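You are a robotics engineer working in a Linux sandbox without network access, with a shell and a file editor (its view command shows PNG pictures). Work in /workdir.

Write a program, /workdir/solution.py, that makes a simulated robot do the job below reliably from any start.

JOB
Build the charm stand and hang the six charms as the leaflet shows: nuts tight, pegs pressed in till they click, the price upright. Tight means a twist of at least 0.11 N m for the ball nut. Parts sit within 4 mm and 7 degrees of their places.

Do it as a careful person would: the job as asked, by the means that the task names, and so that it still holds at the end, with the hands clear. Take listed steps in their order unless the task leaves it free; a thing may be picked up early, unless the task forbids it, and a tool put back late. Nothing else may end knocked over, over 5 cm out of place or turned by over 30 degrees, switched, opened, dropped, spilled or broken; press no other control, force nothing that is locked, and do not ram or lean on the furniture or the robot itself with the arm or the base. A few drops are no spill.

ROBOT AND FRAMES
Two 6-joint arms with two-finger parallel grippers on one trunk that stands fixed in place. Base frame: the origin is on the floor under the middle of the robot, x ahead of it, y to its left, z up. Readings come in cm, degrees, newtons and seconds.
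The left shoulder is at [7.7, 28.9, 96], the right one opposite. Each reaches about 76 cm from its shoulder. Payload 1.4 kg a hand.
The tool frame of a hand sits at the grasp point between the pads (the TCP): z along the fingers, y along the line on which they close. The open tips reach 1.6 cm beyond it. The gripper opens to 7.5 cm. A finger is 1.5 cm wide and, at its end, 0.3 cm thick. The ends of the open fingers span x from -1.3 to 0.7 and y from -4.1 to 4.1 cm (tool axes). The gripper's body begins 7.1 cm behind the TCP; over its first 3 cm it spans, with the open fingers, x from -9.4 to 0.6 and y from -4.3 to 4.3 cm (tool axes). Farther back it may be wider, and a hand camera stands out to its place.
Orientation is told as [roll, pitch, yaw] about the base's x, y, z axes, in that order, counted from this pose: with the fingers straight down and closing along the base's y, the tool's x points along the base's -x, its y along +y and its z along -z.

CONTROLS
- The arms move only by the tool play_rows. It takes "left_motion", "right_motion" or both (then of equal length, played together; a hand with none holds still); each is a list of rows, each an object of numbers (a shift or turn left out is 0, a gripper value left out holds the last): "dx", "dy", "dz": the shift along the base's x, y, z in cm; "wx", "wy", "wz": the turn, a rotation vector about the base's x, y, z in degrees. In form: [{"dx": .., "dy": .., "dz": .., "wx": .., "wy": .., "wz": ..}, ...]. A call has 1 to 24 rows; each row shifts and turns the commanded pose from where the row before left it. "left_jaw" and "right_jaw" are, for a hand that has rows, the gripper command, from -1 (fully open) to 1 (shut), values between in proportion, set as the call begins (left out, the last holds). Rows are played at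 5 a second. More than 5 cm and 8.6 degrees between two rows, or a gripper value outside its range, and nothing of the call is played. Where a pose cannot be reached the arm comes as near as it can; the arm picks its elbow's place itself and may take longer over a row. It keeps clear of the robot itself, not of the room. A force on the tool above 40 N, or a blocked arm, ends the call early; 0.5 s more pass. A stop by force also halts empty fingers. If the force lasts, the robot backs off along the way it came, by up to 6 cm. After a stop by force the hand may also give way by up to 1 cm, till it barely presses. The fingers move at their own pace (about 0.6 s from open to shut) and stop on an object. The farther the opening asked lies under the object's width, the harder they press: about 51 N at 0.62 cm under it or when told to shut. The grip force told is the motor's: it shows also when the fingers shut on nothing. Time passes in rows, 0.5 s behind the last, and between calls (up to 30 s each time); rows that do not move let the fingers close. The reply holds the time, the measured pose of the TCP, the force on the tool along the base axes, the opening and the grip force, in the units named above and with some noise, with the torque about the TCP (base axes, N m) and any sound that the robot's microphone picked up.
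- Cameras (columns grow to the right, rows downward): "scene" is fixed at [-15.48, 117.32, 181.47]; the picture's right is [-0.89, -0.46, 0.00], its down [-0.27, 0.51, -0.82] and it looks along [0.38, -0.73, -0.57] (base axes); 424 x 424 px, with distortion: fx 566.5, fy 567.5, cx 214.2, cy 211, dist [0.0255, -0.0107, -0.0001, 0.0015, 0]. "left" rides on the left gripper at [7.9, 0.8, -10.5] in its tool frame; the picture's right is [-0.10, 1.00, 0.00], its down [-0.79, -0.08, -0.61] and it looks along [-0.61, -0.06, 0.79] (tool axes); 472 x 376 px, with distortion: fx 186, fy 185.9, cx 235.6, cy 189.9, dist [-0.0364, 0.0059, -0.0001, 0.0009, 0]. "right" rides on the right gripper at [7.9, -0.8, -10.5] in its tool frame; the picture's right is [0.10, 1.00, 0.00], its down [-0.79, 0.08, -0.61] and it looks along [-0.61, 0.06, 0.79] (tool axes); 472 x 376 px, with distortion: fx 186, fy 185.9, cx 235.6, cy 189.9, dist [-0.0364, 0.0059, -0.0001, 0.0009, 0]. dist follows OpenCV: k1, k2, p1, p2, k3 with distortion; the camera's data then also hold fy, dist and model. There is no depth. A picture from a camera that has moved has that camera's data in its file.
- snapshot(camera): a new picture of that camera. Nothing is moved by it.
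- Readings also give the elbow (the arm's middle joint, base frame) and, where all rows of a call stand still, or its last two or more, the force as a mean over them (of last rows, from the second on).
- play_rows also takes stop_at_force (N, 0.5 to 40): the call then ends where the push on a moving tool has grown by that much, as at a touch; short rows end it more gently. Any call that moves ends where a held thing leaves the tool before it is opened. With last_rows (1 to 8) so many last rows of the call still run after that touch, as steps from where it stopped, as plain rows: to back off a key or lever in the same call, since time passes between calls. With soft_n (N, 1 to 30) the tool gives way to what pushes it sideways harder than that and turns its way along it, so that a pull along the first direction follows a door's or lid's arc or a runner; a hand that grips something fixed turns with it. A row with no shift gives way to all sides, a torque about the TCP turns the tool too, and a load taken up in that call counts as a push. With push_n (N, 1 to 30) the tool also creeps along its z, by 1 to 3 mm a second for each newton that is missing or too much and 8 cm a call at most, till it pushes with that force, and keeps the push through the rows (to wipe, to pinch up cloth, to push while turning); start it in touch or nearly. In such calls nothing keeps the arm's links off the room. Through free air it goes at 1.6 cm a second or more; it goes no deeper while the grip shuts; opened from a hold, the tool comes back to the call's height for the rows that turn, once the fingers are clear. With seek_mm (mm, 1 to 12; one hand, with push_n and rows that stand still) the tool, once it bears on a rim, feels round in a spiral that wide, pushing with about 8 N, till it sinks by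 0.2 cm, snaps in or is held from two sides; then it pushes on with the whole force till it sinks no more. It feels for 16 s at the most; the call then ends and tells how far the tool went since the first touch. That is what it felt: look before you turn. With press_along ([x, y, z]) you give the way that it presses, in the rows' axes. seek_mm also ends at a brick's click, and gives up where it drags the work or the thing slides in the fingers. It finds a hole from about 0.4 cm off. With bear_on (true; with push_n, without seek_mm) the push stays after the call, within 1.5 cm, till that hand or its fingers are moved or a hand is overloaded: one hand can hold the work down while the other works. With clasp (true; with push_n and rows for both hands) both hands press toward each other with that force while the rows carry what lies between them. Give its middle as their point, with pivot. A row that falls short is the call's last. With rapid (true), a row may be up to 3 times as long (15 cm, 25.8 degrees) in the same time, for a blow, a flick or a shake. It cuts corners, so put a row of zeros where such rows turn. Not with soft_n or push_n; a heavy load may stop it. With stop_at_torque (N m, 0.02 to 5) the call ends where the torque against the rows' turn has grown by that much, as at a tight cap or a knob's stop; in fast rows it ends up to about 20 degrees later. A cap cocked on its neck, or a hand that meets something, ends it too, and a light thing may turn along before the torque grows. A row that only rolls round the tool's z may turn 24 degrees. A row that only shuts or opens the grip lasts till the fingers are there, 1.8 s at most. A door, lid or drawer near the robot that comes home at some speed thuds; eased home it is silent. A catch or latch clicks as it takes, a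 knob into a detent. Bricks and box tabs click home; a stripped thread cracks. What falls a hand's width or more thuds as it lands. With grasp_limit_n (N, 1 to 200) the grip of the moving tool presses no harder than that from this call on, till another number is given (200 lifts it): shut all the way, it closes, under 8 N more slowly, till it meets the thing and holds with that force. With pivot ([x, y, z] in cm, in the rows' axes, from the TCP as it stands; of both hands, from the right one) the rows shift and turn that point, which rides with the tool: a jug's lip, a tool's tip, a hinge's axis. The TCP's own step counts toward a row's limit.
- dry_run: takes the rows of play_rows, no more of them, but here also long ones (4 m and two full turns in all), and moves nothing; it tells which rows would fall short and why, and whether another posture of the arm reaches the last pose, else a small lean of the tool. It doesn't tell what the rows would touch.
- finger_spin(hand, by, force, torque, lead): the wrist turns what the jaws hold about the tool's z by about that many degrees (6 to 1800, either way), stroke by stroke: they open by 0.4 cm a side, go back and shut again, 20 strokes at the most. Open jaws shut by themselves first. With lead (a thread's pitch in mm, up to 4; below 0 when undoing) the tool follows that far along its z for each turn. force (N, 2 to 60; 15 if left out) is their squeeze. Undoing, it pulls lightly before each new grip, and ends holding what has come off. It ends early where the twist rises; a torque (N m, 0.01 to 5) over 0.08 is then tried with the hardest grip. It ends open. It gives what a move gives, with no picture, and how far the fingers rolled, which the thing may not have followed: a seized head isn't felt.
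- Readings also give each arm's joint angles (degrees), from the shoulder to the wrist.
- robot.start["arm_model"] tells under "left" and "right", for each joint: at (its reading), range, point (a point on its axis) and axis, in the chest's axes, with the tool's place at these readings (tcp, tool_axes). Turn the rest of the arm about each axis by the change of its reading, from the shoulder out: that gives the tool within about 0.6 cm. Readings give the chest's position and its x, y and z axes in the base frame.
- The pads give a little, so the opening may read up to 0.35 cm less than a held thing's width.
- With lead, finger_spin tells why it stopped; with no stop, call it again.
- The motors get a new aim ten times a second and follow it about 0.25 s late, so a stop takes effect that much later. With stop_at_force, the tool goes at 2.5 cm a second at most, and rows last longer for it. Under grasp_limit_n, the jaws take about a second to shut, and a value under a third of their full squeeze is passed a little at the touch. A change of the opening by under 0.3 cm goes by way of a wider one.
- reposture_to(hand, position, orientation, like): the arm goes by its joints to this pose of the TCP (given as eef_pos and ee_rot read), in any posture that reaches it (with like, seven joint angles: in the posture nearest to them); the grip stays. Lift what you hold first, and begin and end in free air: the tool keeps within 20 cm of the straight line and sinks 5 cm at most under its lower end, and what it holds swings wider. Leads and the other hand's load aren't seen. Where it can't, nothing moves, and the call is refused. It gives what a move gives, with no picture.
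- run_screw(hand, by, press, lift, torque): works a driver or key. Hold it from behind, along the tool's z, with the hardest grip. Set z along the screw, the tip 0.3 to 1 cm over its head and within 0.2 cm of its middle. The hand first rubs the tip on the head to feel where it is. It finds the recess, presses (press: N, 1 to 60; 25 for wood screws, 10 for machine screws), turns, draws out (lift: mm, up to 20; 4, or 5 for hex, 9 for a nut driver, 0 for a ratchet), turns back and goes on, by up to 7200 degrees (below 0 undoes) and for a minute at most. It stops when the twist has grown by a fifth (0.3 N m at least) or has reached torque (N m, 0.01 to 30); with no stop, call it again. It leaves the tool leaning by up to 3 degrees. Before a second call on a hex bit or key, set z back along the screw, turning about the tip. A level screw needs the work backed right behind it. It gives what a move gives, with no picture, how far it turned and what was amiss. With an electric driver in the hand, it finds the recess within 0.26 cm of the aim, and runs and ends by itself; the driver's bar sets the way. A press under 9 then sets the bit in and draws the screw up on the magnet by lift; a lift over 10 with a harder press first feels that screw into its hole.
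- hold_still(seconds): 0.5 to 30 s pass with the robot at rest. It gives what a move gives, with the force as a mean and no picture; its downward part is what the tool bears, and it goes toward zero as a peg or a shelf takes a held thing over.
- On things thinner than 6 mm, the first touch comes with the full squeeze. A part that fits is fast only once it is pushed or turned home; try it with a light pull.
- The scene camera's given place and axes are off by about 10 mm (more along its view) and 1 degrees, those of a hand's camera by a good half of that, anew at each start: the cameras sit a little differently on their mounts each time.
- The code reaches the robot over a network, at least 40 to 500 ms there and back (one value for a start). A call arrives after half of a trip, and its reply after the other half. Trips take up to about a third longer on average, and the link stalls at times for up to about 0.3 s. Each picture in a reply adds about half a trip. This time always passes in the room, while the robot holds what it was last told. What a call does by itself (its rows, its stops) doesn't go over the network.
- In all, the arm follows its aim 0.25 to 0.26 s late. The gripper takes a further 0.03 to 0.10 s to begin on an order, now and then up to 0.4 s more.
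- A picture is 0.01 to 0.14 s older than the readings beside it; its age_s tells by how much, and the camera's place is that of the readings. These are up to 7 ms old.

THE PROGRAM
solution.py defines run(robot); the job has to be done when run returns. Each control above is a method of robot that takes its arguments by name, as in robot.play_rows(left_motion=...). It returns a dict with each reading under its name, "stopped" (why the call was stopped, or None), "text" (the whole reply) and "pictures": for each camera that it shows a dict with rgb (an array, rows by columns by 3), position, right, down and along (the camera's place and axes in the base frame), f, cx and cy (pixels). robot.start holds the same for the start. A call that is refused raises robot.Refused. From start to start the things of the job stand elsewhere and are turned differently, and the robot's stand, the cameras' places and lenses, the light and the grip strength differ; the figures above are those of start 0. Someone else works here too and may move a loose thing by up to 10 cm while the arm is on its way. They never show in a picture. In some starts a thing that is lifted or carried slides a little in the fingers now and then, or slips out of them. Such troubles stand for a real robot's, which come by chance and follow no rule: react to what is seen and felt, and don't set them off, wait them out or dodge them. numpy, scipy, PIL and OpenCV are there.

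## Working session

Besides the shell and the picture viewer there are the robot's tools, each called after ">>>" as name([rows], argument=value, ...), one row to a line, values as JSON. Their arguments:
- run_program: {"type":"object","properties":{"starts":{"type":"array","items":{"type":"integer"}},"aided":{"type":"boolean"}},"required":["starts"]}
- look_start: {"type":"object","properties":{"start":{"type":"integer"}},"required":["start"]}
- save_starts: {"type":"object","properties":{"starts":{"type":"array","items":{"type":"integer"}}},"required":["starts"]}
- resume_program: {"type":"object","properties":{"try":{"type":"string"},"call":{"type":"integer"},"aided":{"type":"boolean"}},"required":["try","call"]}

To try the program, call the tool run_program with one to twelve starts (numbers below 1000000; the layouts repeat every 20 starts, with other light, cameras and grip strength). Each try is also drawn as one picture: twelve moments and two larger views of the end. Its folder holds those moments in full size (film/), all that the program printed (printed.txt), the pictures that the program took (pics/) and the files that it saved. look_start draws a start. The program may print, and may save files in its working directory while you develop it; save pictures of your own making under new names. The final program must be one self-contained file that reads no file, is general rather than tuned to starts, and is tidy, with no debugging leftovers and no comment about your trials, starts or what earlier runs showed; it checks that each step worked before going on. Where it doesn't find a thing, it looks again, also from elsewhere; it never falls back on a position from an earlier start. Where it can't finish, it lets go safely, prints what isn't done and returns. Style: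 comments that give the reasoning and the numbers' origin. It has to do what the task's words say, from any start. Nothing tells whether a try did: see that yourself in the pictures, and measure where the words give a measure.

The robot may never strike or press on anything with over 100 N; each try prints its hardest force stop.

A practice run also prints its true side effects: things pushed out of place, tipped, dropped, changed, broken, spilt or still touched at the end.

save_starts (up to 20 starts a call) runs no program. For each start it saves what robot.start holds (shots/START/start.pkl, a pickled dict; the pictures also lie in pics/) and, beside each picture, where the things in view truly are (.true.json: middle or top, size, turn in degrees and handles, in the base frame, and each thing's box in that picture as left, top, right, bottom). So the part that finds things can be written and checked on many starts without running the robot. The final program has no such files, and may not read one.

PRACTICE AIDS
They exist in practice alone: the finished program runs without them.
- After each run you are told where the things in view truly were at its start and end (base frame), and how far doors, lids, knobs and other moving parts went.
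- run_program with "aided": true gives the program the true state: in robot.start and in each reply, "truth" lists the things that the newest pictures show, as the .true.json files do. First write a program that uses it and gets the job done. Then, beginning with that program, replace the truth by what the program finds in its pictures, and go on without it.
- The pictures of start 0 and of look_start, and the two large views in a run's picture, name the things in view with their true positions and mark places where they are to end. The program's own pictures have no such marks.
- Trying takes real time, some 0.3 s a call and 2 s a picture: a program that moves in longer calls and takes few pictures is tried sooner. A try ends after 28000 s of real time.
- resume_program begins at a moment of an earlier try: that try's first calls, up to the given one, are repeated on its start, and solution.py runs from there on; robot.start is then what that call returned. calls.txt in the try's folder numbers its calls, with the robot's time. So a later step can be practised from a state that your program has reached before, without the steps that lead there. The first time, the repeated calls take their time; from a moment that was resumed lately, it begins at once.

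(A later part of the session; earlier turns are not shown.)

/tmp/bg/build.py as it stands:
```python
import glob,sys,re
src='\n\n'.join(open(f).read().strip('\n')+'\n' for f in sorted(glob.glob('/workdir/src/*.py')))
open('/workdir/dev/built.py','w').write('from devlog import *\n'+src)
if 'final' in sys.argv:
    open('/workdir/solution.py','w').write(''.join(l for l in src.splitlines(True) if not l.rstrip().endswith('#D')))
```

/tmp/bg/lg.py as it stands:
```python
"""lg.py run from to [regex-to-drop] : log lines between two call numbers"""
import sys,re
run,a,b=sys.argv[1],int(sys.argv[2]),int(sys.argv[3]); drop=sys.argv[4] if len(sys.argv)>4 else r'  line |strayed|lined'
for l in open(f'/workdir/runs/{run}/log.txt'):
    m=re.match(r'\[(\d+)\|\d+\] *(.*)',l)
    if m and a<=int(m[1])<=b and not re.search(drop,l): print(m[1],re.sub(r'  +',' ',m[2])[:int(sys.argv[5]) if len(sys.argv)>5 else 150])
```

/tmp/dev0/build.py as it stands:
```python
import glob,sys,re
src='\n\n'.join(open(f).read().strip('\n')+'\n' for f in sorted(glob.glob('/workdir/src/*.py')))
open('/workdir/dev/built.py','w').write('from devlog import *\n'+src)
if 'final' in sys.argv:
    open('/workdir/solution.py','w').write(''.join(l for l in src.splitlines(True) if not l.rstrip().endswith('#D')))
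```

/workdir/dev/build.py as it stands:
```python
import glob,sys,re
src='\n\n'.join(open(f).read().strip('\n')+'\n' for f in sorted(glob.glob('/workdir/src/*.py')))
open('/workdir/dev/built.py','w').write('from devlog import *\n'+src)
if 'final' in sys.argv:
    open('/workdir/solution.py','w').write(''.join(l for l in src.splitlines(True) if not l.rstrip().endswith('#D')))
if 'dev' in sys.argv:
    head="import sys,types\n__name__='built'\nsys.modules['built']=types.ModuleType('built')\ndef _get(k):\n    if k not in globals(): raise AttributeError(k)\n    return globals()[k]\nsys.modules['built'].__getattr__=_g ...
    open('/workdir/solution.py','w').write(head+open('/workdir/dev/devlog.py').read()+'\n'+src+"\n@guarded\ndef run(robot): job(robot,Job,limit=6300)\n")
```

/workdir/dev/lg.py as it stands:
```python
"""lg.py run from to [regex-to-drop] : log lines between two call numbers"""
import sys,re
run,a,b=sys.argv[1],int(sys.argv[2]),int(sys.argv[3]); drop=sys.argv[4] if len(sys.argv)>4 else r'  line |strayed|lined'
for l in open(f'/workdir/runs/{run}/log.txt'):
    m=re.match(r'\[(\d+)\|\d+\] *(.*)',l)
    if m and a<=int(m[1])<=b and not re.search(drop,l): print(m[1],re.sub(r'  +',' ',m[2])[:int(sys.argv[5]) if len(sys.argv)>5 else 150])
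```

View /workdir/v/a.png

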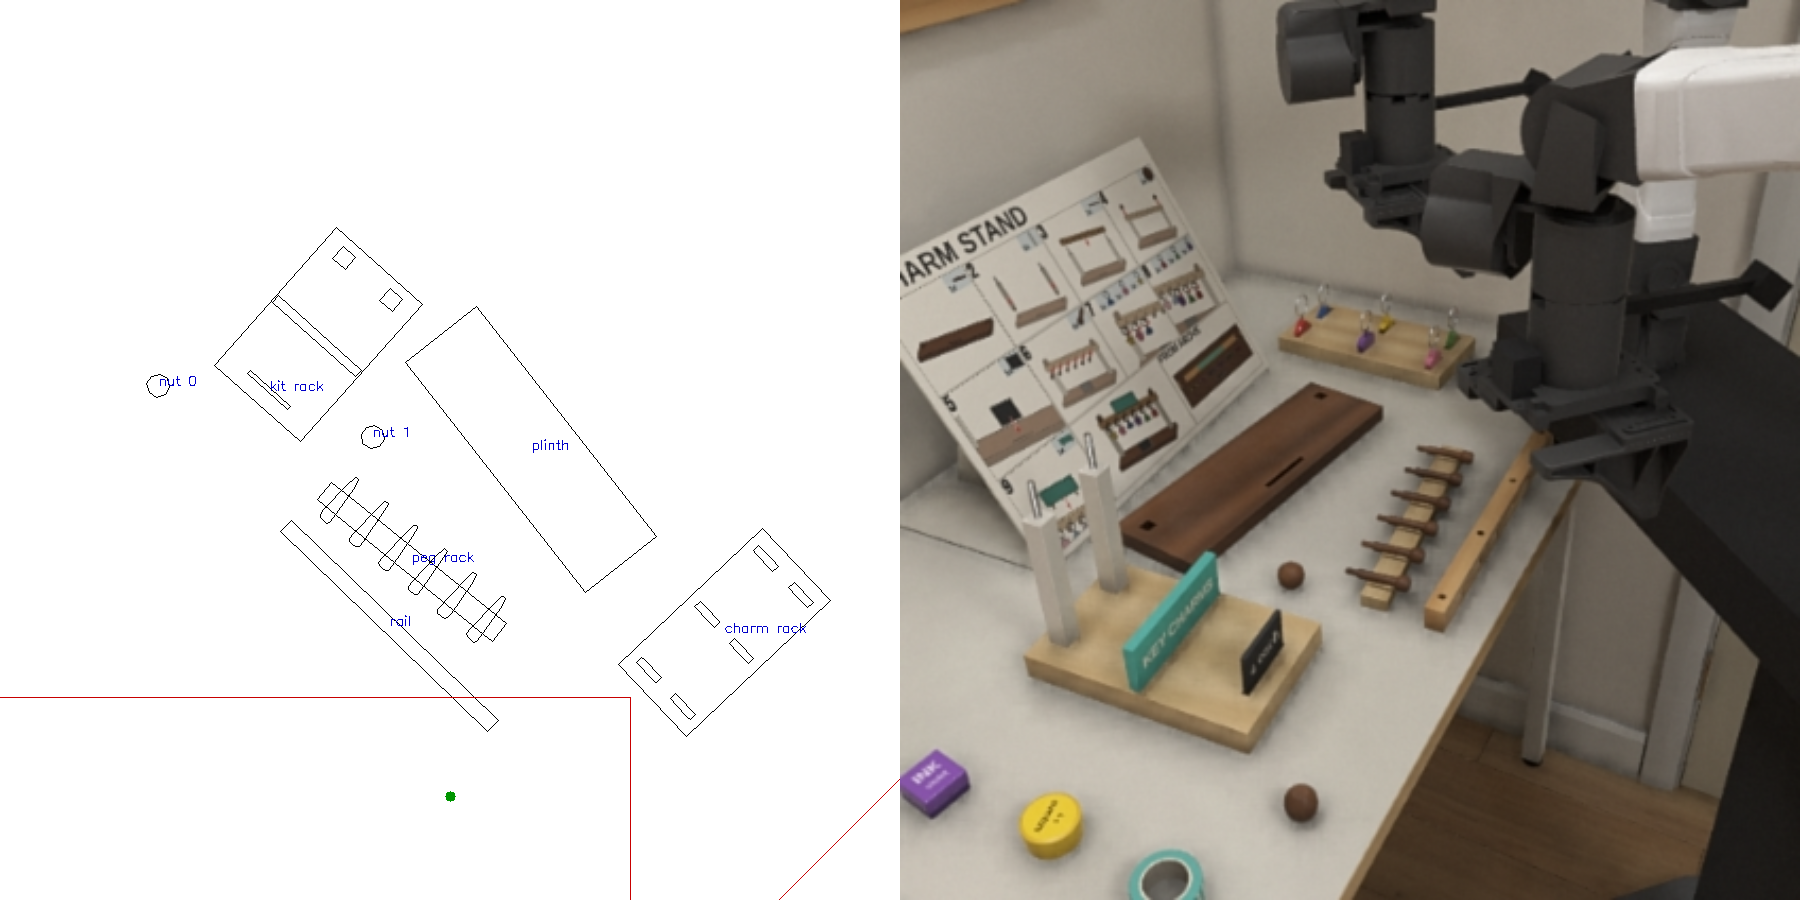

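```bash
cd /workdir; for r in runs/045_start*; do echo $r $(tail -3 $r/log.txt | cut -c1-100 | tr '\n' ' ') $(stat -c %y $r/o/1.pkl | cut -c12-19) $(stat -c %y $r/log.txt | cut -c12-19); done; cat dev/devlog.py | head -120
```

```text
runs/045_start122 [1240|2718] END ball nut [60.8, -17.5, 91.8] -138.0 0 [1240|2718] END charm peg [57.2, 3.4, 89.4] -84.0 91 [1240|2718] END charm peg [57.8, -10.4, 89.5] -88.0 90 08:16:07 09:34:50
runs/045_start125 [1518|2613] END ball nut [58.3, 4.9, 91.8] -159.0 0 [1518|2613] END charm peg [54.8, -11.4, 89.4] -95.0 92 [1518|2613] END charm peg [55.5, 2.3, 89.5] -93.0 90 08:16:32 09:35:48
runs/045_start126 [1341|2354] END ball nut [58.0, -17.7, 91.8] -180.0 0 [1341|2354] END charm peg [55.4, -15.0, 89.5] -91.0 90 [1341|2354] END charm peg [55.4, -10.4, 89.4] -92.0 91 08:16:05 09:31:30
runs/045_start128 [1204|2099] END ball nut [56.2, -14.5, 91.8] 163.0 0 [1204|2099] END charm peg [53.8, -2.6, 89.4] -90.0 91 [1204|2099] END charm peg [53.9, 2.0, 89.5] -91.0 90 08:16:30 09:23:35
runs/045_start130 [1518|2602] END ball nut [63.0, -0.5, 91.8] -100.0 0 [1518|2602] END charm peg [55.5, -10.2, 89.5] -115.0 90 [1518|2602] END charm peg [51.6, -18.5, 89.5] -117.0 90 08:16:05 09:35:34
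runs/045_start131 [1231|2593] END charm peg [58.2, 5.8, 89.4] -89.0 91 [1231|2593] END charm peg [58.8, -8.0, 89.5] -88.0 90 [1231|2593] END charm peg [58.9, -12.6, 89.5] -88.0 89 08:16:06 09:32:43
runs/045_start137 [1182|2448] END ball nut [54.3, 5.5, 91.8] -46.0 0 [1182|2448] END charm peg [53.4, -15.8, 89.5] -86.0 90 [1182|2448] END charm peg [53.0, -11.2, 89.5] -85.0 91 08:16:30 09:29:53
runs/045_start139 [1295|2830] END ball nut [56.0, 13.9, 91.8] 18.0 0 [1295|2830] END charm peg [54.8, 6.2, 89.5] -77.0 91 [1295|2830] END charm peg [57.6, -7.3, 89.5] -78.0 91 08:16:33 09:40:19
import os; os.environ['OPENBLAS_NUM_THREADS']='1'
import numpy as np
np.set_printoptions(precision=2,suppress=True,linewidth=200)
class Late(BaseException): pass
class L: end=1e18; f=None; clock=0.0; calls=0; truth=None; quiet=False
def log(*a):
    if L.quiet: return
    a=[round(x,2) if isinstance(x,(float,np.floating)) else x for x in a]
    if L.f: print(f'[{L.calls}|{L.clock:.0f}]',*a,file=L.f,flush=True)
    else: print(*a)
import cv2,pickle,time
L.n=0
def show(K,pic,sc=2):
    if L.quiet: return
    L.n+=1
    log('LOOK',L.n,pic.hand,' '.join(f'{t.name.replace(" ","")}:{t.agreement:.2f}/{t.seen}' for t in K.things.values() if t.seen>5 and (t.agreement<0.6 or t.under(K.tools['left']) or t.under(K.tools['right']))))
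    if not L.f: return
    im=cv2.resize((pic.rgb[:,:,::-1]*255).astype(np.uint8),None,fx=sc,fy=sc,interpolation=cv2.INTER_CUBIC)
    th=list(K.things.values())+K.fingers['left']+K.fingers['right']; m=K.marks(pic,th)
    if len(m):
        uv,n,*_=K.linearise(pic,th,m); o,w,v=pic.match(m,uv,n,np.ones(len(m)))
        for u,k,ww,vv in zip(uv,m[:,11],w,v): cv2.circle(im,tuple(np.int32((u+.5)*sc*16-8)),9,(0,255,0) if ww>.2 else (0,0,255) if vv and k==0 else (255,128,0),-1,cv2.LINE_AA,4)
    os.makedirs('o',exist_ok=True); cv2.imwrite(f'o/{L.n}.jpg',im[::-1,::-1],[cv2.IMWRITE_JPEG_QUALITY,88])
class Spy:
    """Counts and logs the robot's calls."""
    def __init__(s,robot): s.r=robot; s.start=robot.start; s.Refused=robot.Refused; s.last=robot.start; L.truth=robot.start.get('truth')
    def __getattr__(s,name):
        def call(**k):
            if time.time()>L.end: raise Late()
            try: r=getattr(s.r,name)(**k)
            except s.Refused as e: log('REFUSED',name,str(e)[:200]); raise
            L.calls+=1; L.clock=r.get('clock',L.clock); L.truth=r.get('truth') or L.truth
            if 'clock' in r: s.last=r
            extra=[l for l in r['text'].split('\n') if l and not l.startswith(('clock','left_','right_','chest','stops so far')) and 'joints allow' not in l]
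            if extra and name!='snapshot': log('  !!',name,' | '.join(extra)[:400])
            return r
        return call
import copy,traceback,sys
def shapes_of(K): return {**K.shapes,'F0':K.fingers['left'][0].shape,'F1':K.fingers['left'][1].shape,'F2':K.fingers['right'][0].shape,'F3':K.fingers['right'][1].shape,'palm':K.tools['left'].shape,'fore':K.forearm,'wrist':K.wrist}
def light(p):
    p=copy.copy(p); p.maps={}; p.tint=p.rgb=None; return p
def write(K,extra,f):
    ids={id(v):k for k,v in shapes_of(K).items()}; C=copy.copy(K); C.robot=None; C.known_grips={}; C.pictures={h:light(p) for h,p in K.pictures.items()}
    class P(pickle.Pickler):
        def persistent_id(s,o): return ids.get(id(o))
    P(open(f,'wb')).dump((C,extra))
def restore(f,fresh):
    S=shapes_of(fresh)
    class U(pickle.Unpickler):
        def persistent_load(s,k): return S[k]
    K,extra=U(open(f,'rb')).load(); K.__class__=type(fresh)
    for k,v in fresh.__dict__.items(): K.__dict__.setdefault(k,v)
    K.shapes=fresh.shapes
    if K.motors is fresh.motors: K.motors=dict(K.q)
    return K,extra
class Still:
    class Refused(Exception): pass
    def __init__(s,st=0): s.start=pickle.load(open(f'/workdir/shots/{st}/start.pkl','rb'))
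    def reposture_to(s,**k): raise s.Refused()
def dump(K,pic):
    if L.f:
        os.makedirs('o',exist_ok=True); p=copy.copy(pic); p.maps={}; p.tint=None; p.rgb=(pic.rgb*255+.5).astype(np.uint8); write(K,(p,L.truth),f'o/{L.n+1}.pkl')
def save(K,tag): write(K,(L.calls,L.n),f'ck_{tag}.pkl'); log('CHECKPOINT',tag,'call',L.calls)
def begin(robot,cls,ck=None):
    L.f=open('log.txt','w'); L.t=open('trace.txt','w')
    if not ck: return cls(Spy(robot))
    K,(L.calls,L.n)=restore('/workdir/runs/'+ck+'.pkl',cls(Still())); K.robot=Spy(robot); return K
def trace(K,hand,aim,n):
    if L.f:
        import built; A=built.chain(hand,aim)[0]; B=built.chain(hand,K.q[hand])[0]
        print(f'[{L.calls}|{L.clock:.0f}]',hand,n,'aim',A[:3,3],'miss',B[:3,3]-A[:3,3],'dq',K.q[hand]-aim,'q',K.q[hand].round(),'w',K.width[hand],file=L.t,flush=True)
def truth(name): return [(*t['centre'],t['yaw'],t['tilt']) for t in L.truth or [] if name in t['name']]
def guarded(f):
    def run(robot):
        try: f(robot)
        except Late: log('LATE')
        except Exception: log('CRASH',traceback.format_exc()[-900:])
    return run
def soft(f,*a,**k):
    import built
    try: return f(*a,**k)
    except built.Failed as e: log('failed:',str(e)[:100])
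def tell(K,tag,*names):
    K.robot.snapshot(camera='scene'); log(tag,*[truth(n) for n in names])

def job(robot,cls,ck=None,first=None,last=None,skip=(),ahead=None,limit=1e9):
    """Runs the steps with checkpoints; goes on after a failed step where it can."""
    import built
    t0=time.time(); L.end=t0+limit; K=begin(robot,cls,ck)
    if not ck: K.survey(); save(K,'survey')
    if ahead: ahead(K)
    on=first is None; gave=0
    for what,step,*args in K.steps():
        what=what or 'draw'; on=on or what==first
        if not on or what.startswith(tuple(skip)): continue
        t=time.time(); log('STEP',what)
        try: K.attempt(step,*args); log('DONE',what,round(time.time()-t),'s cpu',round(time.process_time())); save(K,what.replace(' ','_'))
        except (built.Failed,KeyError) as e:
            log('GAVE UP',what,repr(e)); gave+=1
            if gave>2 or what in ('left post','right post','rail'): break
            for h in ('left','right'):
                if K.load(h): soft(K.lay_down,h)
            K.lost.clear()
        if what==last: break
    log('ASTRAY',K.finish()); K.robot.snapshot(camera='scene')
    for t in L.truth or []: log('END',t['name'],t['centre'],t['yaw'],t['tilt'])
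    return K
```

```bash
cd /workdir; cp -r src /tmp/src_046; python3 dev/build.py dev; tail -5 solution.py
```

```text
    if not (steps or job.flaws or astray):
        print("The stand is built and the charms are hung.")

@guarded
def run(robot): job(robot,Job,limit=6300)
```

>>> run_program(starts=[200,201,203,207,209,212,215,218])

```text
start 200: the program ran to its end; ended at 2126 s after 1202 calls; force stops 0; side effects: none; picture: runs/046_start200/film.png
truly, at the start (base frame, cm): stand plinth middle [65.1, -6.6, 74.9], turned -89.0 degrees; stand post middle [66.0, 23.4, 83.5], turned -89.0 degrees; stand post middle [66.1, 16.4, 83.5], turned -89.0 degrees; peg rail middle [41.6, 6.8, 75.2], turned -91.0 degrees; star charm middle [58.1, -34.5, 77.8], turned -95.0 degrees; flower charm middle [49.7, -28.1, 77.9], turned -95.0 degrees; cloud charm middle [67.1, -35.3, 77.5], turned -95.0 degrees; butterfly charm middle [58.6, -29.0, 77.8], turned -95.0 degrees; tree charm middle [49.2, -33.7, 77.8], turned -95.0 degrees; house charm middle [67.6, -29.8, 77.8], turned -95.0 degrees; header sign middle [57.6, 19.7, 77.9], turned -89.0 degrees; price board middle [49.6, 19.5, 77.7], turned -89.0 degrees; ball nut middle [39.8, 27.7, 75.2], turned 30.0 degrees; ball nut middle [54.6, 29.6, 75.2], turned 90.0 degrees; charm peg middle [49.6, 3.5, 75.8], turned -97.0 degrees; charm peg middle [49.1, -0.5, 75.8], turned -97.0 degrees
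truly, at the end (base frame, cm): stand plinth middle [57.5, -4.9, 74.9], turned -97.0 degrees; stand post middle [61.4, 9.0, 82.9], turned -98.0 degrees; stand post middle [58.1, -19.2, 82.9], turned 82.0 degrees; peg rail middle [59.8, -5.2, 89.5], turned -97.0 degrees; star charm middle [58.4, 6.6, 87.0], turned -101.0 degrees; flower charm middle [58.0, 2.0, 87.0], turned -98.0 degrees; cloud charm middle [57.5, -2.7, 87.4], turned -93.0 degrees; butterfly charm middle [56.8, -7.2, 87.1], turned -96.0 degrees; tree charm middle [56.3, -11.7, 87.0], turned -97.0 degrees; house charm middle [55.7, -16.3, 87.1], turned -93.0 degrees; header sign middle [59.8, -5.2, 92.2], turned -97.0 degrees; price board middle [54.1, -4.4, 77.1], turned -97.0 degrees; ball nut middle [58.1, -19.2, 91.8], turned -28.0 degrees; ball nut middle [61.4, 9.0, 91.8], turned 91.0 degrees; charm peg middle [55.8, -16.3, 89.5], turned -97.0 degrees; charm peg middle [58.4, 6.5, 89.4], turned -101.0 degrees

start 201: the program ran to its end; ended at 2102 s after 1189 calls; force stops 0; side effects: none; picture: runs/046_start201/film.png
truly, at the start (base frame, cm): stand plinth middle [54.8, -4.0, 74.9], turned -90.0 degrees; stand post middle [54.0, 25.0, 83.5], turned -90.0 degrees; stand post middle [54.0, 18.0, 83.5], turned -90.0 degrees; peg rail middle [30.9, -2.3, 75.2], turned -97.0 degrees; star charm middle [47.5, -32.9, 77.8], turned -79.0 degrees; flower charm middle [37.7, -29.1, 77.9], turned -79.0 degrees; cloud charm middle [56.4, -31.2, 77.5], turned -79.0 degrees; butterfly charm middle [46.5, -27.4, 77.8], turned -79.0 degrees; tree charm middle [38.7, -34.6, 77.8], turned -79.0 degrees; house charm middle [55.3, -25.7, 77.8], turned -79.0 degrees; header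 sign middle [45.5, 21.6, 77.9], turned -90.0 degrees; price board middle [37.5, 21.6, 77.7], turned -90.0 degrees; ball nut middle [42.4, 10.9, 75.2], turned -108.0 degrees; ball nut middle [43.7, 5.7, 75.2], turned -177.0 degrees; charm peg middle [39.4, 2.0, 75.8], turned -91.0 degrees; charm peg middle [39.3, -2.1, 75.8], turned -91.0 degrees
truly, at the end (base frame, cm): stand plinth middle [54.7, -2.2, 74.9], turned -96.0 degrees; stand post middle [58.3, 11.7, 82.9], turned -98.0 degrees; stand post middle [55.4, -16.5, 82.9], turned -97.0 degrees; peg rail middle [56.9, -2.4, 89.5], turned -96.0 degrees; star charm middle [55.4, 9.4, 87.0], turned -94.0 degrees; flower charm middle [54.8, 4.8, 87.0], turned -96.0 degrees; cloud charm middle [54.5, 0.1, 87.4], turned -98.0 degrees; butterfly charm middle [54.1, -4.4, 87.1], turned -95.0 degrees; tree charm middle [53.4, -8.9, 87.0], turned -94.0 degrees; house charm middle [52.9, -13.5, 87.1], turned -93.0 degrees; header sign middle [56.9, -2.4, 92.2], turned -96.0 degrees; price board middle [51.3, -1.8, 77.1], turned -96.0 degrees; ball nut middle [58.3, 11.7, 91.8], turned -160.0 degrees; ball nut middle [55.4, -16.5, 91.8], turned 157.0 degrees; charm peg middle [55.4, 9.4, 89.4], turned -97.0 degrees; charm peg middle [53.0, -13.5, 89.5], turned -97.0 degrees

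start 203: the program ran to its end; ended at 2681 s after 1415 calls; force stops 0; side effects: none; picture: runs/046_start203/film.png
truly, at the start (base frame, cm): stand plinth middle [63.4, 1.4, 74.9], turned -81.0 degrees; stand post middle [66.6, 33.5, 83.5], turned -83.0 degrees; stand post middle [67.4, 26.5, 83.5], turned -83.0 degrees; peg rail middle [40.7, -12.8, 75.2], turned -90.0 degrees; star charm middle [58.3, -32.2, 77.8], turned -67.0 degrees; flower charm middle [47.8, -30.7, 77.9], turned -67.0 degrees; cloud charm middle [66.5, -28.7, 77.5], turned -67.0 degrees; butterfly charm middle [56.1, -27.1, 77.8], turned -67.0 degrees; tree charm middle [50.0, -35.8, 77.8], turned -67.0 degrees; house charm middle [64.3, -23.5, 77.8], turned -67.0 degrees; header sign middle [58.5, 29.0, 77.9], turned -83.0 degrees; price board middle [50.6, 28.0, 77.7], turned -83.0 degrees; ball nut middle [47.9, 16.5, 75.2], turned -100.0 degrees; ball nut middle [41.5, 27.2, 75.2], turned -30.0 degrees; charm peg middle [47.6, 4.8, 75.8], turned -88.0 degrees; charm peg middle [47.7, 0.7, 75.8], turned -88.0 degrees
truly, at the end (base frame, cm): stand plinth middle [56.6, -1.6, 74.9], turned -90.0 degrees; stand post middle [58.9, 12.6, 82.9], turned -91.0 degrees; stand post middle [58.7, -15.8, 82.9], turned 88.0 degrees; peg rail middle [58.8, -1.7, 89.5], turned -90.0 degrees; star charm middle [56.3, 9.8, 87.0], turned -93.0 degrees; flower charm middle [56.4, 5.3, 87.0], turned -90.0 degrees; cloud charm middle [56.2, 0.7, 87.4], turned -89.0 degrees; butterfly charm middle [56.4, -4.0, 87.1], turned -88.0 degrees; tree charm middle [56.0, -8.6, 87.0], turned -90.0 degrees; house charm middle [56.0, -13.2, 87.1], turned -87.0 degrees; header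 sign middle [58.9, -1.7, 92.2], turned -90.0 degrees; price board middle [53.2, -1.6, 77.1], turned -90.0 degrees; ball nut middle [58.7, -15.8, 91.8], turned -164.0 degrees; ball nut middle [58.9, 12.6, 91.8], turned -62.0 degrees; charm peg middle [56.1, 5.2, 89.4], turned -89.0 degrees; charm peg middle [56.1, -3.9, 89.5], turned -95.0 degrees

start 207: the program ran to its end; ended at 2241 s after 1172 calls; force stops 0; side effects: none; picture: runs/046_start207/film.png
truly, at the start (base frame, cm): stand plinth middle [59.4, -3.0, 74.9], turned -99.0 degrees; stand post middle [61.7, 28.0, 83.5], turned -82.0 degrees; stand post middle [62.7, 21.1, 83.5], turned -82.0 degrees; peg rail middle [35.7, -9.3, 75.2], turned -83.0 degrees; star charm middle [51.5, -38.6, 77.8], turned -110.0 degrees; flower charm middle [44.9, -30.3, 77.9], turned -110.0 degrees; cloud charm middle [59.9, -41.6, 77.5], turned -110.0 degrees; butterfly charm middle [53.3, -33.3, 77.8], turned -110.0 degrees; tree charm middle [43.0, -35.6, 77.8], turned -110.0 degrees; house charm middle [61.8, -36.3, 77.8], turned -110.0 degrees; header sign middle [53.8, 23.4, 77.9], turned -82.0 degrees; price board middle [45.9, 22.2, 77.7], turned -82.0 degrees; ball nut middle [39.2, 22.3, 75.2], turned 5.0 degrees; ball nut middle [36.6, 31.7, 75.2], turned 99.0 degrees; charm peg middle [43.7, 3.9, 75.8], turned -86.0 degrees; charm peg middle [44.0, -0.2, 75.8], turned -86.0 degrees
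truly, at the end (base frame, cm): stand plinth middle [56.9, -1.7, 74.9], turned -93.0 degrees; stand post middle [59.9, 12.4, 82.9], turned -94.0 degrees; stand post middle [58.2, -16.0, 82.9], turned 85.0 degrees; peg rail middle [59.1, -1.9, 89.5], turned -93.0 degrees; star charm middle [56.9, 9.8, 87.0], turned -97.0 degrees; flower charm middle [56.7, 5.2, 87.0], turned -94.0 degrees; cloud charm middle [56.4, 0.6, 87.4], turned -90.0 degrees; butterfly charm middle [56.2, -4.0, 87.1], turned -96.0 degrees; tree charm middle [56.0, -8.6, 87.0], turned -95.0 degrees; house charm middle [55.5, -13.2, 87.1], turned -90.0 degrees; header sign middle [59.1, -1.9, 92.2], turned -93.0 degrees; price board middle [53.5, -1.4, 77.1], turned -93.0 degrees; ball nut middle [58.2, -16.0, 91.8], turned -123.0 degrees; ball nut middle [59.9, 12.4, 91.8], turned 90.0 degrees; charm peg middle [57.1, 9.8, 89.4], turned -95.0 degrees; charm peg middle [56.0, -8.6, 89.4], turned -95.0 degrees

start 209: the program ran to its end; ended at 2365 s after 1296 calls; force stops 0; side effects: none; picture: runs/046_start209/film.png
truly, at the start (base frame, cm): stand plinth middle [61.2, 3.1, 74.9], turned -91.0 degrees; stand post middle [59.8, 33.7, 83.5], turned -90.0 degrees; stand post middle [59.8, 26.7, 83.5], turned -90.0 degrees; peg rail middle [36.8, -4.2, 75.2], turned -91.0 degrees; star charm middle [52.3, -30.3, 77.8], turned -90.0 degrees; flower charm middle [43.2, -24.8, 77.9], turned -90.0 degrees; cloud charm middle [61.3, -30.2, 77.5], turned -90.0 degrees; butterfly charm middle [52.2, -24.7, 77.8], turned -90.0 degrees; tree charm middle [43.3, -30.4, 77.8], turned -90.0 degrees; house charm middle [61.2, -24.6, 77.8], turned -90.0 degrees; header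 sign middle [51.3, 30.2, 77.9], turned -90.0 degrees; price board middle [43.3, 30.2, 77.7], turned -90.0 degrees; ball nut middle [51.1, 17.3, 75.2], turned 106.0 degrees; ball nut middle [33.4, 35.7, 75.2], turned -54.0 degrees; charm peg middle [44.8, 3.6, 75.8], turned -72.0 degrees; charm peg middle [46.1, -0.3, 75.8], turned -72.0 degrees
truly, at the end (base frame, cm): stand plinth middle [57.6, -0.2, 74.9], turned -85.0 degrees; stand post middle [58.5, 14.1, 82.9], turned -87.0 degrees; stand post middle [61.0, -14.2, 82.9], turned 93.0 degrees; peg rail middle [59.8, -0.1, 89.5], turned -85.0 degrees; star charm middle [56.1, 11.2, 87.0], turned -84.0 degrees; flower charm middle [56.5, 6.7, 79.0], turned -86.0 degrees; cloud charm middle [57.2, 2.0, 87.4], turned -92.0 degrees; butterfly charm middle [57.2, -2.6, 87.1], turned -84.0 degrees; tree charm middle [57.9, -7.2, 87.1], turned -83.0 degrees; house charm middle [58.1, -11.7, 87.0], turned -83.0 degrees; header sign middle [51.3, 30.2, 77.9], turned -90.0 degrees; price board middle [54.2, -0.5, 77.1], turned -84.0 degrees; ball nut middle [61.0, -14.2, 91.8], turned 45.0 degrees; ball nut middle [58.5, 14.1, 91.8], turned 171.0 degrees; charm peg middle [57.3, -2.6, 89.4], turned -86.0 degrees; charm peg middle [58.2, -11.8, 89.5], turned 178.0 degrees

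start 212: the program ran to its end; ended at 2761 s after 1347 calls; force stops 0; side effects: none; picture: runs/046_start212/film.png
truly, at the start (base frame, cm): stand plinth middle [62.1, -0.5, 74.9], turned -93.0 degrees; stand post middle [68.0, 28.1, 83.5], turned -92.0 degrees; stand post middle [67.7, 21.1, 83.5], turned -92.0 degrees; peg rail middle [41.4, 6.5, 75.2], turned -84.0 degrees; star charm middle [55.3, -29.5, 77.8], turned -83.0 degrees; flower charm middle [45.7, -25.0, 77.9], turned -83.0 degrees; cloud charm middle [64.2, -28.4, 77.5], turned -83.0 degrees; butterfly charm middle [54.6, -23.9, 77.8], turned -83.0 degrees; tree charm middle [46.4, -30.6, 77.8], turned -83.0 degrees; house charm middle [63.6, -22.8, 77.8], turned -83.0 degrees; header sign middle [59.4, 25.0, 77.9], turned -92.0 degrees; price board middle [51.4, 25.3, 77.7], turned -92.0 degrees; ball nut middle [41.8, 26.5, 75.2], turned 35.0 degrees; ball nut middle [42.2, 35.1, 75.2], turned -27.0 degrees; charm peg middle [50.1, 6.3, 75.8], turned -90.0 degrees; charm peg middle [50.1, 2.3, 75.8], turned -90.0 degrees
truly, at the end (base frame, cm): stand plinth middle [61.1, 0.1, 74.9], turned -86.0 degrees; stand post middle [62.3, 14.4, 82.9], turned -87.0 degrees; stand post middle [64.3, -13.9, 82.9], turned 93.0 degrees; peg rail middle [63.4, 0.2, 89.5], turned -86.0 degrees; star charm middle [59.6, 11.5, 87.0], turned -98.0 degrees; flower charm middle [60.1, 7.0, 86.9], turned -85.0 degrees; cloud charm middle [60.8, 2.4, 87.4], turned -87.0 degrees; butterfly charm middle [60.9, -2.3, 87.1], turned -86.0 degrees; tree charm middle [61.2, -6.9, 87.0], turned -89.0 degrees; house charm middle [61.3, -11.5, 87.1], turned -84.0 degrees; header sign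 middle [63.4, 0.2, 92.2], turned -86.0 degrees; price board middle [57.7, -0.1, 77.1], turned -86.0 degrees; ball nut middle [64.3, -13.9, 91.8], turned -54.0 degrees; ball nut middle [62.3, 14.4, 91.8], turned -13.0 degrees; charm peg middle [61.5, -11.5, 89.5], turned 96.0 degrees; charm peg middle [59.9, 11.5, 89.4], turned -83.0 degrees

start 215: the program ran to its end; ended at 2569 s after 1298 calls; force stops 0; side effects: none; picture: runs/046_start215/film.png
truly, at the start (base frame, cm): stand plinth middle [66.0, -15.3, 74.9], turned -86.0 degrees; stand post middle [68.0, 14.8, 83.5], turned -84.0 degrees; stand post middle [68.7, 7.9, 83.5], turned -84.0 degrees; peg rail middle [38.2, -6.2, 75.2], turned -86.0 degrees; star charm middle [52.2, -46.8, 77.8], turned -77.0 degrees; flower charm middle [42.2, -43.3, 77.9], turned -77.0 degrees; cloud charm middle [61.0, -44.8, 77.5], turned -77.0 degrees; butterfly charm middle [51.0, -41.3, 77.8], turned -77.0 degrees; tree charm middle [43.4, -48.7, 77.8], turned -77.0 degrees; house charm middle [59.8, -39.4, 77.8], turned -77.0 degrees; header sign middle [59.9, 10.5, 77.9], turned -84.0 degrees; price board middle [51.9, 9.7, 77.7], turned -84.0 degrees; ball nut middle [46.3, -1.2, 75.2], turned 146.0 degrees; ball nut middle [44.0, 17.6, 75.2], turned -100.0 degrees; charm peg middle [54.8, -9.0, 75.8], turned -98.0 degrees; charm peg middle [54.2, -13.0, 75.8], turned -98.0 degrees
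truly, at the end (base frame, cm): stand plinth middle [60.8, -13.2, 74.9], turned -107.0 degrees; stand post middle [67.1, -0.3, 82.9], turned -109.0 degrees; stand post middle [58.7, -27.4, 82.9], turned -109.0 degrees; peg rail middle [63.0, -13.9, 89.5], turned -107.0 degrees; star charm middle [63.6, -2.1, 87.0], turned -103.0 degrees; flower charm middle [62.3, -6.4, 87.0], turned -105.0 degrees; cloud charm middle [61.2, -10.9, 87.4], turned -106.0 degrees; butterfly charm middle [59.9, -15.4, 87.0], turned -103.0 degrees; tree charm middle [58.4, -19.7, 87.0], turned -106.0 degrees; house charm middle [56.9, -24.0, 87.1], turned -105.0 degrees; header sign middle [63.0, -13.9, 92.2], turned -107.0 degrees; price board middle [57.6, -12.2, 77.1], turned -107.0 degrees; ball nut middle [58.7, -27.4, 91.8], turned 138.0 degrees; ball nut middle [67.1, -0.3, 91.8], turned -159.0 degrees; charm peg middle [59.7, -15.3, 89.4], turned -109.0 degrees; charm peg middle [58.3, -19.7, 89.4], turned -110.0 degrees

start 218: the program ran to its end; ended at 2338 s after 1346 calls; force stops 0; side effects: none; picture: runs/046_start218/film.png
truly, at the start (base frame, cm): stand plinth middle [65.3, -10.7, 74.9], turned -90.0 degrees; stand post middle [65.0, 25.0, 83.5], turned -82.0 degrees; stand post middle [66.0, 18.1, 83.5], turned -82.0 degrees; peg rail middle [39.8, -9.1, 75.2], turned -90.0 degrees; star charm middle [54.0, -40.6, 77.8], turned -95.0 degrees; flower charm middle [45.6, -34.2, 77.9], turned -95.0 degrees; cloud charm middle [63.0, -41.5, 77.5], turned -95.0 degrees; butterfly charm middle [54.5, -35.1, 77.8], turned -95.0 degrees; tree charm middle [45.1, -39.8, 77.8], turned -95.0 degrees; house charm middle [63.5, -35.9, 77.8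], turned -95.0 degrees; header sign middle [57.1, 20.3, 77.9], turned -82.0 degrees; price board middle [49.2, 19.2, 77.7], turned -82.0 degrees; ball nut middle [40.3, 14.6, 75.2], turned -150.0 degrees; ball nut middle [45.5, -0.9, 75.2], turned 92.0 degrees; charm peg middle [54.4, -6.2, 75.8], turned -97.0 degrees; charm peg middle [53.9, -10.2, 75.8], turned -97.0 degrees
truly, at the end (base frame, cm): stand plinth middle [60.4, -2.6, 74.9], turned -87.0 degrees; stand post middle [61.8, 11.7, 82.9], turned -89.0 degrees; stand post middle [63.4, -16.7, 82.9], turned 91.0 degrees; peg rail middle [62.6, -2.5, 89.5], turned -87.0 degrees; star charm middle [59.2, 8.8, 87.0], turned -91.0 degrees; flower charm middle [59.6, 4.3, 87.0], turned -88.0 degrees; cloud charm middle [59.7, -0.4, 87.4], turned -85.0 degrees; butterfly charm middle [60.1, -5.0, 87.1], turned -89.0 degrees; tree charm middle [60.3, -9.7, 87.1], turned -86.0 degrees; house charm middle [60.5, -14.2, 87.0], turned -85.0 degrees; header sign middle [62.7, -2.6, 92.2], turned -87.0 degrees; price board middle [57.0, -2.8, 77.1], turned -87.0 degrees; ball nut middle [61.8, 11.7, 91.8], turned 97.0 degrees; ball nut middle [63.4, -16.7, 91.8], turned 97.0 degrees; charm peg middle [59.3, 8.8, 89.5], turned -88.0 degrees; charm peg middle [60.0, -5.0, 89.5], turned -86.0 degrees
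```

```bash
cd /workdir; for r in runs/046_start*; do echo "== $r"; grep "FAILED\|GAVE\|CRASH\|LATE\|ASTRAY\|thud\|crack" $r/log.txt | cut -c1-170; grep SQUARE $r/log.txt | awk '{printf "%s %s; ", $3,$4}'; echo; grep LEAN $r/log.txt | awk '{printf "lean %s; ", $3}'; grep -c snapped $r/log.txt; done
```

```text
== runs/046_start200
[1201|2125] ASTRAY []
star -4.98; flower -1.54; cloud 3.61; butterfly -0.0; tree 0.12; house 3.19; 
lean 0.15; 6
== runs/046_start201
[88|131] FAILED bridge ('rail',) no free way bridge>fetch>hand_over>reach_in>travel>route
[338|684] FAILED tighten ('nut 0',) stopped in row 16 (left hand): the held thing left the tool; the commanded pose is now the measured one tighten>play
[1188|2101] ASTRAY []
star 5.62; star 2.18; flower 0.06; cloud -4.04; butterfly 0.52; tree 2.43; house 3.26; 
lean 0.09; 6
== runs/046_start203
[1414|2680] ASTRAY []
star -2.62; flower 0.29; cloud 0.15; butterfly 1.73; tree 1.52; house 2.74; 
lean 0.09; 6
== runs/046_start207
[115|189] FAILED bridge ('rail',) it has been moved bridge>fetch>pick>reach_in>check
[198|338] FAILED start_nut ('nut 1',) it has slipped out start_nut>fetch>pick>feel
[1171|2240] ASTRAY []
star -1.77; flower -0.78; cloud 0.62; butterfly -3.87; tree -1.21; house 2.68; 
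lean 0.07; 6
== runs/046_start209
[653|1385] FAILED press_peg (2,) the fingers missed it press_peg>fetch>pick>clasp
[762|1563] FAILED press_peg (4,) the fingers missed it press_peg>fetch>pick>clasp
[778|1589] FAILED press_peg (4,) the fingers missed it press_peg>fetch>pick>clasp
[794|1616] FAILED press_peg (4,) the fingers missed it press_peg>fetch>pick>clasp
[810|1644] FAILED press_peg (4,) the fingers missed it press_peg>fetch>pick>clasp
[872|1741] FAILED press_peg (5,) the fingers missed it press_peg>fetch>pick>clasp
[888|1766] FAILED press_peg (5,) the fingers missed it press_peg>fetch>pick>clasp
[904|1791] FAILED press_peg (5,) the fingers missed it press_peg>fetch>pick>clasp
[965|1888] FAILED press_peg (6,) the fingers missed it press_peg>fetch>pick>clasp
[981|1911] FAILED press_peg (6,) the fingers missed it press_peg>fetch>pick>clasp
[991|1923] FAILED press_peg (6,) no way to hold it press_peg>fetch>chain_of
[1005|1944] FAILED press_peg (6,) the fingers missed it press_peg>fetch>pick>clasp
[1021|1968] FAILED press_peg (6,) the fingers missed it press_peg>fetch>pick>clasp
[1031|1979] GAVE UP peg 6 Failed('the fingers missed it')
[1101|2080] FAILED hang ('flower',) it hasn't stayed hang>let_go
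[1125|2127] FAILED hang ('flower',) no way to hold it hang>fetch>chain_of
[1135|2143] FAILED hang ('flower',) no way to hold it hang>fetch>chain_of
[1143|2151] FAILED hang ('flower',) no way to hold it hang>fetch>chain_of
[1151|2161] FAILED hang ('flower',) no way to hold it hang>fetch>chain_of
[1159|2170] GAVE UP flower Failed('no way to hold it')
[1292|2359] GAVE UP draw KeyError('flower')
[1295|2364] ASTRAY []
star 1.53; 
5
== runs/046_start212
[659|1510] FAILED press_peg (1,) no room to back the rail press_peg>enter>poke>drive
[1346|2759] ASTRAY []
star 9.83; star 11.14; star 12.09; flower -6.85; flower 1.86; cloud 0.07; butterfly 0.81; tree -2.72; house 1.2; 
lean 0.12; 6
== runs/046_start215
[1297|2567] ASTRAY []
star 4.36; flower 1.11; cloud 0.71; butterfly 10.64; butterfly 4.26; tree -0.85; house 3.03; 
lean 0.04; 6
== runs/046_start218
[125|189] FAILED bridge ('rail',) no free way bridge>fetch>hand_over>park>route
[713|1437] FAILED press_peg (1,) no room to back the rail press_peg>enter>poke>drive
[892|1691] FAILED press_peg (3,) no room to back the rail press_peg>enter>poke>drive
[1345|2337] ASTRAY []
star 6.09; star -3.08; flower 1.61; cloud 3.0; butterfly -2.86; tree 0.72; house 0.68; 
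lean 0.14; 6
```

```bash
cd /workdir; python3 dev/lg.py 046_start209 575 830 'line|LOOK|watch|surprise|strayed|CHECKPOINT|touched|rubbed' 190 | grep -v "^$" | head -90
```

```text
581 PECK price 0 [False] [ 0. 0.01 -0. ] [-0.11 -0.09 0.01] []
587 PECK price 1 [ True] [0.05 0.01 0. ] [-0.01 0.2 -0.58] []
592 sunk [-0.01 0.11]
597 PLACED price 62 0.84 [ 0.01 0.03 -0.05] [ 0.06 0.02 -0.79] [] []
597 DONE price 89 s cpu 62
597 STEP draw
597 DONE draw 0 s cpu 62
597 STEP peg 1
597 peg plans [[4.5, 3.7, 3.4, 2.3, 2.1, 4.4], [3.9, 2.3, 2.3, 2.8, 4.2, 4.9]] [[2.4, 2.3, 2.2, 2.9, 2.7, 3.2], [2.4, 2.3, 2.2, 2.3, 2.1, 2.8]]
597 PLAN peg 1 left 2.45 [-5.07 0. 0.87] [ 0.77 0. -0.64] NoneType []
600 CHECK peg 1 17 0.59
602 CHECK peg 1 16 0.56
603 at grip [ 0.02 -0.03 0.08] [-0.01 -0.29 0.22]
604 clasp peg 1 left 1.24 of 1.4
606 PICKED peg 1 5 0.6 3.45
606 PLAN peg 1 left 0 [-4.95 0.01 0.86] [ 0.77 0. -0.63] NoneType [np.float64(0.5943792668049543)]
630 !! play_rows stopped in row 6 (right hand): the arm was blocked (hand on something outside); the commanded pose is now the measured one
634 pressed 7 [ 0.51 0.04 -0.01]
635 !! play_rows heard: snap | stopped in row 10 (left hand): the arm was blocked; the commanded pose is now the measured one
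637 snapped 14
638 PECK peg 1 0 [ True] [0. 0.01 0. ] [ 0.07 -0.02 -0.07] []
643 PLACED peg 1 78 0.6 [-0.02 -0. -0.1 ] [ 0. 0.14 -0.75] [] []
644 DONE peg 1 145 s cpu 74
644 STEP draw
644 DONE draw 0 s cpu 74
644 STEP peg 2
644 peg plans [[4.4, 3.6, 3.4, 2.9, 2.0], [3.1, 2.4, 2.4, 3.3, 4.3]] [[2.5, 2.3, 3.1, 2.7, 3.4], [2.5, 2.3, 2.6, 2.1, 3.0]]
644 PLAN peg 5 right 2.99 [-5.42 0. 0.87] [ 0.77 0. -0.64] NoneType []
648 CHECK peg 5 11 0.36
650 CHECK peg 5 14 0.29
652 at grip [ 0.1 -0.05 -0.02] [0.03 0.03 0.03]
653 clasp peg 5 right 0.76 of 1.4
653 FAILED press_peg (2,) the fingers missed it press_peg>fetch>pick>clasp
663 peg plans [[4.5, 3.9, 3.4, 3.4, 2.2], [3.5, 2.6, 2.4, 3.7, 4.3]] [[2.5, 2.6, 3.1, 2.9, 3.7], [2.5, 2.5, 2.8, 2.4, 3.2]]
663 PLAN peg 3 right 2.77 [-5.07 0. -0.87] [ 0.77 -0. 0.64] NoneType []
665 CHECK peg 3 15 0.6
667 CHECK peg 3 14 0.5
668 at grip [-0.2 0.12 0.07] [-0.28 -0.23 0.15]
669 clasp peg 3 right 1.24 of 1.4
671 PICKED peg 3 8 0.5 3.54
671 PLAN peg 3 right 0 [-4.81 0.01 0.96] [ 0.77 0. -0.64] NoneType [np.float64(1.1687495748429042)]
700 pressed 7 [ 0.5 -0.01 -0.11]
701 !! play_rows stopped in row 6 (left hand): the arm was blocked (hand on something outside); the commanded pose is now the measured one
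704 !! play_rows heard: snap | stopped in row 10 (left hand): the arm was blocked (hand on something outside); the commanded pose is now the measured one
706 snapped 18
707 PECK peg 3 0 [ True] [ 0. -0. 0.] [ 0.1 0.11 -0.2 ] []
712 PLACED peg 3 68 0.47 [-0. 0.03 -0.1 ] [ 0. 0.1 -0.18] [] []
713 DONE peg 2 189 s cpu 91
713 STEP draw
713 DONE draw 0 s cpu 91
713 STEP peg 3
713 peg plans [[4.5, 3.5, 2.9, 2.0], [2.4, 3.2, 3.5, 5.1]] [[2.3, 2.5, 2.5, 3.9], [2.3, 2.5, 2.0, 3.4]]
713 PLAN peg 2 left 2.6 [-5.07 0. 0.87] [ 0.77 0. -0.64] NoneType []
716 CHECK peg 2 16 0.81
718 CHECK peg 2 15 0.67
719 at grip [0.08 0.08 0.15] [-0.2 -0.17 0.18]
720 clasp peg 2 left 1.24 of 1.4
722 PICKED peg 2 4 1.0 3.75
722 PLAN peg 2 left 0 [-4.9 0.01 0.79] [ 0.77 0. -0.64] NoneType [np.float64(0.64949844313773)]
740 !! play_rows stopped in row 6 (right hand): the arm was blocked (hand on something outside); the commanded pose is now the measured one
744 pressed 7 [0.48 0.08 0.04]
745 !! play_rows heard: snap | stopped in row 10 (left hand): the arm was blocked; the commanded pose is now the measured one
747 snapped 14
748 PECK peg 2 0 [ True] [ 0.01 -0. -0. ] [ 0.11 -0.04 -0.02] []
753 PLACED peg 2 24 0.79 [-0.07 0.01 -0.04] [ 0. -0.1 -0.91] [] []
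754 DONE peg 3 143 s cpu 100
754 STEP draw
754 DONE draw 0 s cpu 100
754 STEP peg 4
754 peg plans [[5.7, 3.5, 2.9], [2.4, 3.3, 4.5]] [[2.3, 2.5, 4.1], [2.3, 2.0, 3.5]]
754 PLAN peg 5 right 3.55 [-5.42 0. 0.87] [ 0.77 0. -0.64] NoneType []
757 CHECK peg 5 13 0.54
759 CHECK peg 5 14 0.29
761 at grip [-0.18 0.06 -0.05] [-0.04 -0.1 -0.13]
762 clasp peg 5 right 0.76 of 1.4
762 FAILED press_peg (4,) the fingers missed it press_peg>fetch>pick>clasp
772 peg plans [[6.0, 3.8, 2.9], [2.7, 3.6, 4.8]] [[2.5, 2.6, 5.4], [2.6, 2.2, 4.0]]
772 PLAN peg 5 right 3.67 [-5.42 0. -0.87] [ 0.77 -0. 0.64] NoneType []
774 CHECK peg 5 14 0.36
776 CHECK peg 5 15 0.13
777 at grip [-0.15 -0.06 0.02] [ 0.01 -0.18 0.17]
778 clasp peg 5 right 0.76 of 1.4
778 FAILED press_peg (4,) the fingers missed it press_peg>fetch>pick>clasp
788 peg plans [[6.3, 4.3, 3.4], [2.4, 3.9, 5.1]] [[2.6, 2.8, 5.6], [2.6, 2.3, 3.8]]
788 PLAN peg 5 right 3.73 [-5.42 0. -0.87] [ 0.77 -0. 0.64] NoneType []
790 CHECK peg 5 14 0.36
792 CHECK peg 5 13 0.23
793 at grip [-0.22 0. -0.03] [-0.11 -0.18 -0.01]
794 clasp peg 5 right 0.74 of 1.4
794 FAILED press_peg (4,) the fingers missed it press_peg>fetch>pick>clasp
```

```bash
cd /workdir; grep -n "STEP star" -A26 runs/046_start212/log.txt | grep -v "surprise\|strayed" | cut -c1-200;  grep -n "SQUARE star" -B3 -A9 runs/046_start212/log.txt | cut -c1-200
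```

```text
839:[1019|2136] STEP star
840-[1019|2136]   askew 0.0
841-[1019|2136] PLAN star right 0.63 [-0.59  0.    0.13] [ 0.94  0.   -0.34] NoneType []
843-[1021|2142] LOOK 270 right plinth:0.35/49 peg1:0.00/6 peg2:0.56/18 peg3:0.33/21 peg4:0.48/21 peg5:0.35/23 charmrack:0.49/87 cloud:0.00/10
844-[1021|2142]   CHECK star 25 0.6
845-[1023|2144] LOOK 271 right plinth:0.07/40 pegrack:0.55/11 peg0:0.19/16 peg2:0.50/22 peg3:0.45/20 peg4:0.52/23 peg5:0.24/17 charmrack:0.50/66 star:0.44/27 cloud:0.00/8
846-[1023|2144]   CHECK star 27 0.44
847-[1024|2147]   at grip [ 0.09 -0.12 -0.03] [ 0.11 -0.03  0.1 ]
848-[1025|2149]   clasp star right 2.7 of 2.8
851-[1027|2151] LOOK 272 right peg2:0.52/21 peg3:0.35/23 peg4:0.39/23 peg5:0.00/6 charmrack:0.53/95 star:0.96/56
852-[1027|2151]   PICKED star 56 0.96 3.07
853-[1027|2151] PLAN star right 0 [-0.42  0.01  0.13] [ 0.95 -0.01 -0.3 ] NoneType [np.float64(1.1923632539463442)]
854-[1030|2163] LOOK 273 right peg1:0.55/22 peg2:0.30/30 peg3:0.54/28 nut0:0.43/7 star:0.96/56
855-[1030|2163]   watch 0.09 0.05 [  8.12 -23.97  -6.25]
856-[1032|2168] LOOK 274 left plinth:0.56/96 post1:0.09/11 peg4:0.00/9 peg5:0.25/12 nut0:0.42/12 star:0.22/32 butterfly:0.56/9
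857-[1036|2174] LOOK 275 left plinth:0.54/96 peg4:0.17/6 peg5:0.14/7 nut0:0.46/13 star:0.55/33 house:0.50/6
860-[1037|2174] LOOK 276 right peg1:0.33/24 peg2:0.36/22 peg3:0.51/35 peg5:0.50/28 star:0.67/54
861-[1037|2174]   ring [-0.76 -0.27  0.43]
862-[1041|2180] LOOK 277 left plinth:0.57/94 peg1:0.57/7 nut0:0.43/14 star:0.57/30 house:0.50/6
863-[1042|2180] LOOK 278 right peg1:0.52/27 peg2:0.10/10 peg3:0.54/39 star:0.94/54
864-[1042|2180]   ring [ 1.25 -0.   -0.36]
865-[1046|2186] LOOK 279 left nut0:0.50/14 star:0.63/30 house:0.50/6
1023-[1210|2442] STEP draw
1024-[1210|2442]   watch 0.0 0.05 [  4.39 -20.58  -9.62]
1025-[1213|2453] LOOK 348 left post1:0.24/21 peg5:0.41/17 nut0:0.59/27 flower:0.13/30 cloud:0.00/10 butterfly:0.29/14
1026:[1213|2453] SQUARE star 9.83 1.1 38 0.76 [-0.35  0.08 -0.1 ] [] []
1027-[1215|2459] LOOK 349 left peg1:0.54/13 peg2:0.57/28 peg3:0.57/30 peg4:0.44/25 rail:0.55/105 nut0:0.36/11
1028-[1215|2459]   CHECK star 44 0.82
1029-[1217|2462] LOOK 350 left peg2:0.44/9 peg4:0.55/29 rail:0.59/94 nut0:0.58/12
1030-[1217|2462]   CHECK star 49 0.84
1031-[1220|2467]   at grip [0.23 0.11 0.14] [-0.06  0.33  0.18]
1032-[1226|2479]   watch 0.0 0.08 [ 11.89 -13.87 -11.92]
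1033-[1229|2487] LOOK 351 left peg1:0.32/28 peg5:0.33/6 nut0:0.56/41 house:0.17/6
1034:[1229|2487] SQUARE star 11.14 1.14 35 0.89 [-0.02  0.04 -0.08] [] []
1035-[1232|2495] LOOK 352 left peg1:0.36/14 peg2:0.58/26 peg4:0.50/26 rail:0.59/106 nut0:0.55/11
1036-[1232|2495]   CHECK star 42 0.88
1037-[1234|2498] LOOK 353 left peg1:0.47/15 peg4:0.59/29
1038-[1234|2498]   CHECK star 49 0.88
1039-[1235|2501]   at grip [ 0.17  0.06 -0.01] [ 0.31  0.03 -0.08]
1040-[1241|2512]   watch 0.0 0.07 [  7.64 -25.4   -2.92]
1041-[1244|2519] LOOK 354 left peg1:0.32/25 peg3:0.56/9 peg4:0.58/12 peg5:0.47/15 flower:0.45/29 cloud:0.00/14 butterfly:0.57/21 tree:0.00/14
1042:[1244|2519] SQUARE star 12.09 1.27 30 0.73 [-0.1  -0.01 -0.1 ] [] []
1043-[1246|2525] LOOK 355 left peg4:0.50/26 rail:0.54/104 nut0:0.55/11
1044-[1246|2525]   CHECK star 41 0.95
1045-[1248|2527] LOOK 356 left peg2:0.30/10 peg4:0.48/29
1046-[1248|2527]   CHECK star 48 0.9
1047-[1249|2530]   at grip [ 0.13 -0.    0.15] [0.1  0.26 0.13]
1048-[1254|2540] DONE draw 107 s cpu 159
1049-[1254|2540] CHECKPOINT draw call 1254
1050-[1254|2540] STEP draw
1051-[1254|2540]   watch 0.0 0.06 [ 17.27  -1.6  -18.4 ]
```

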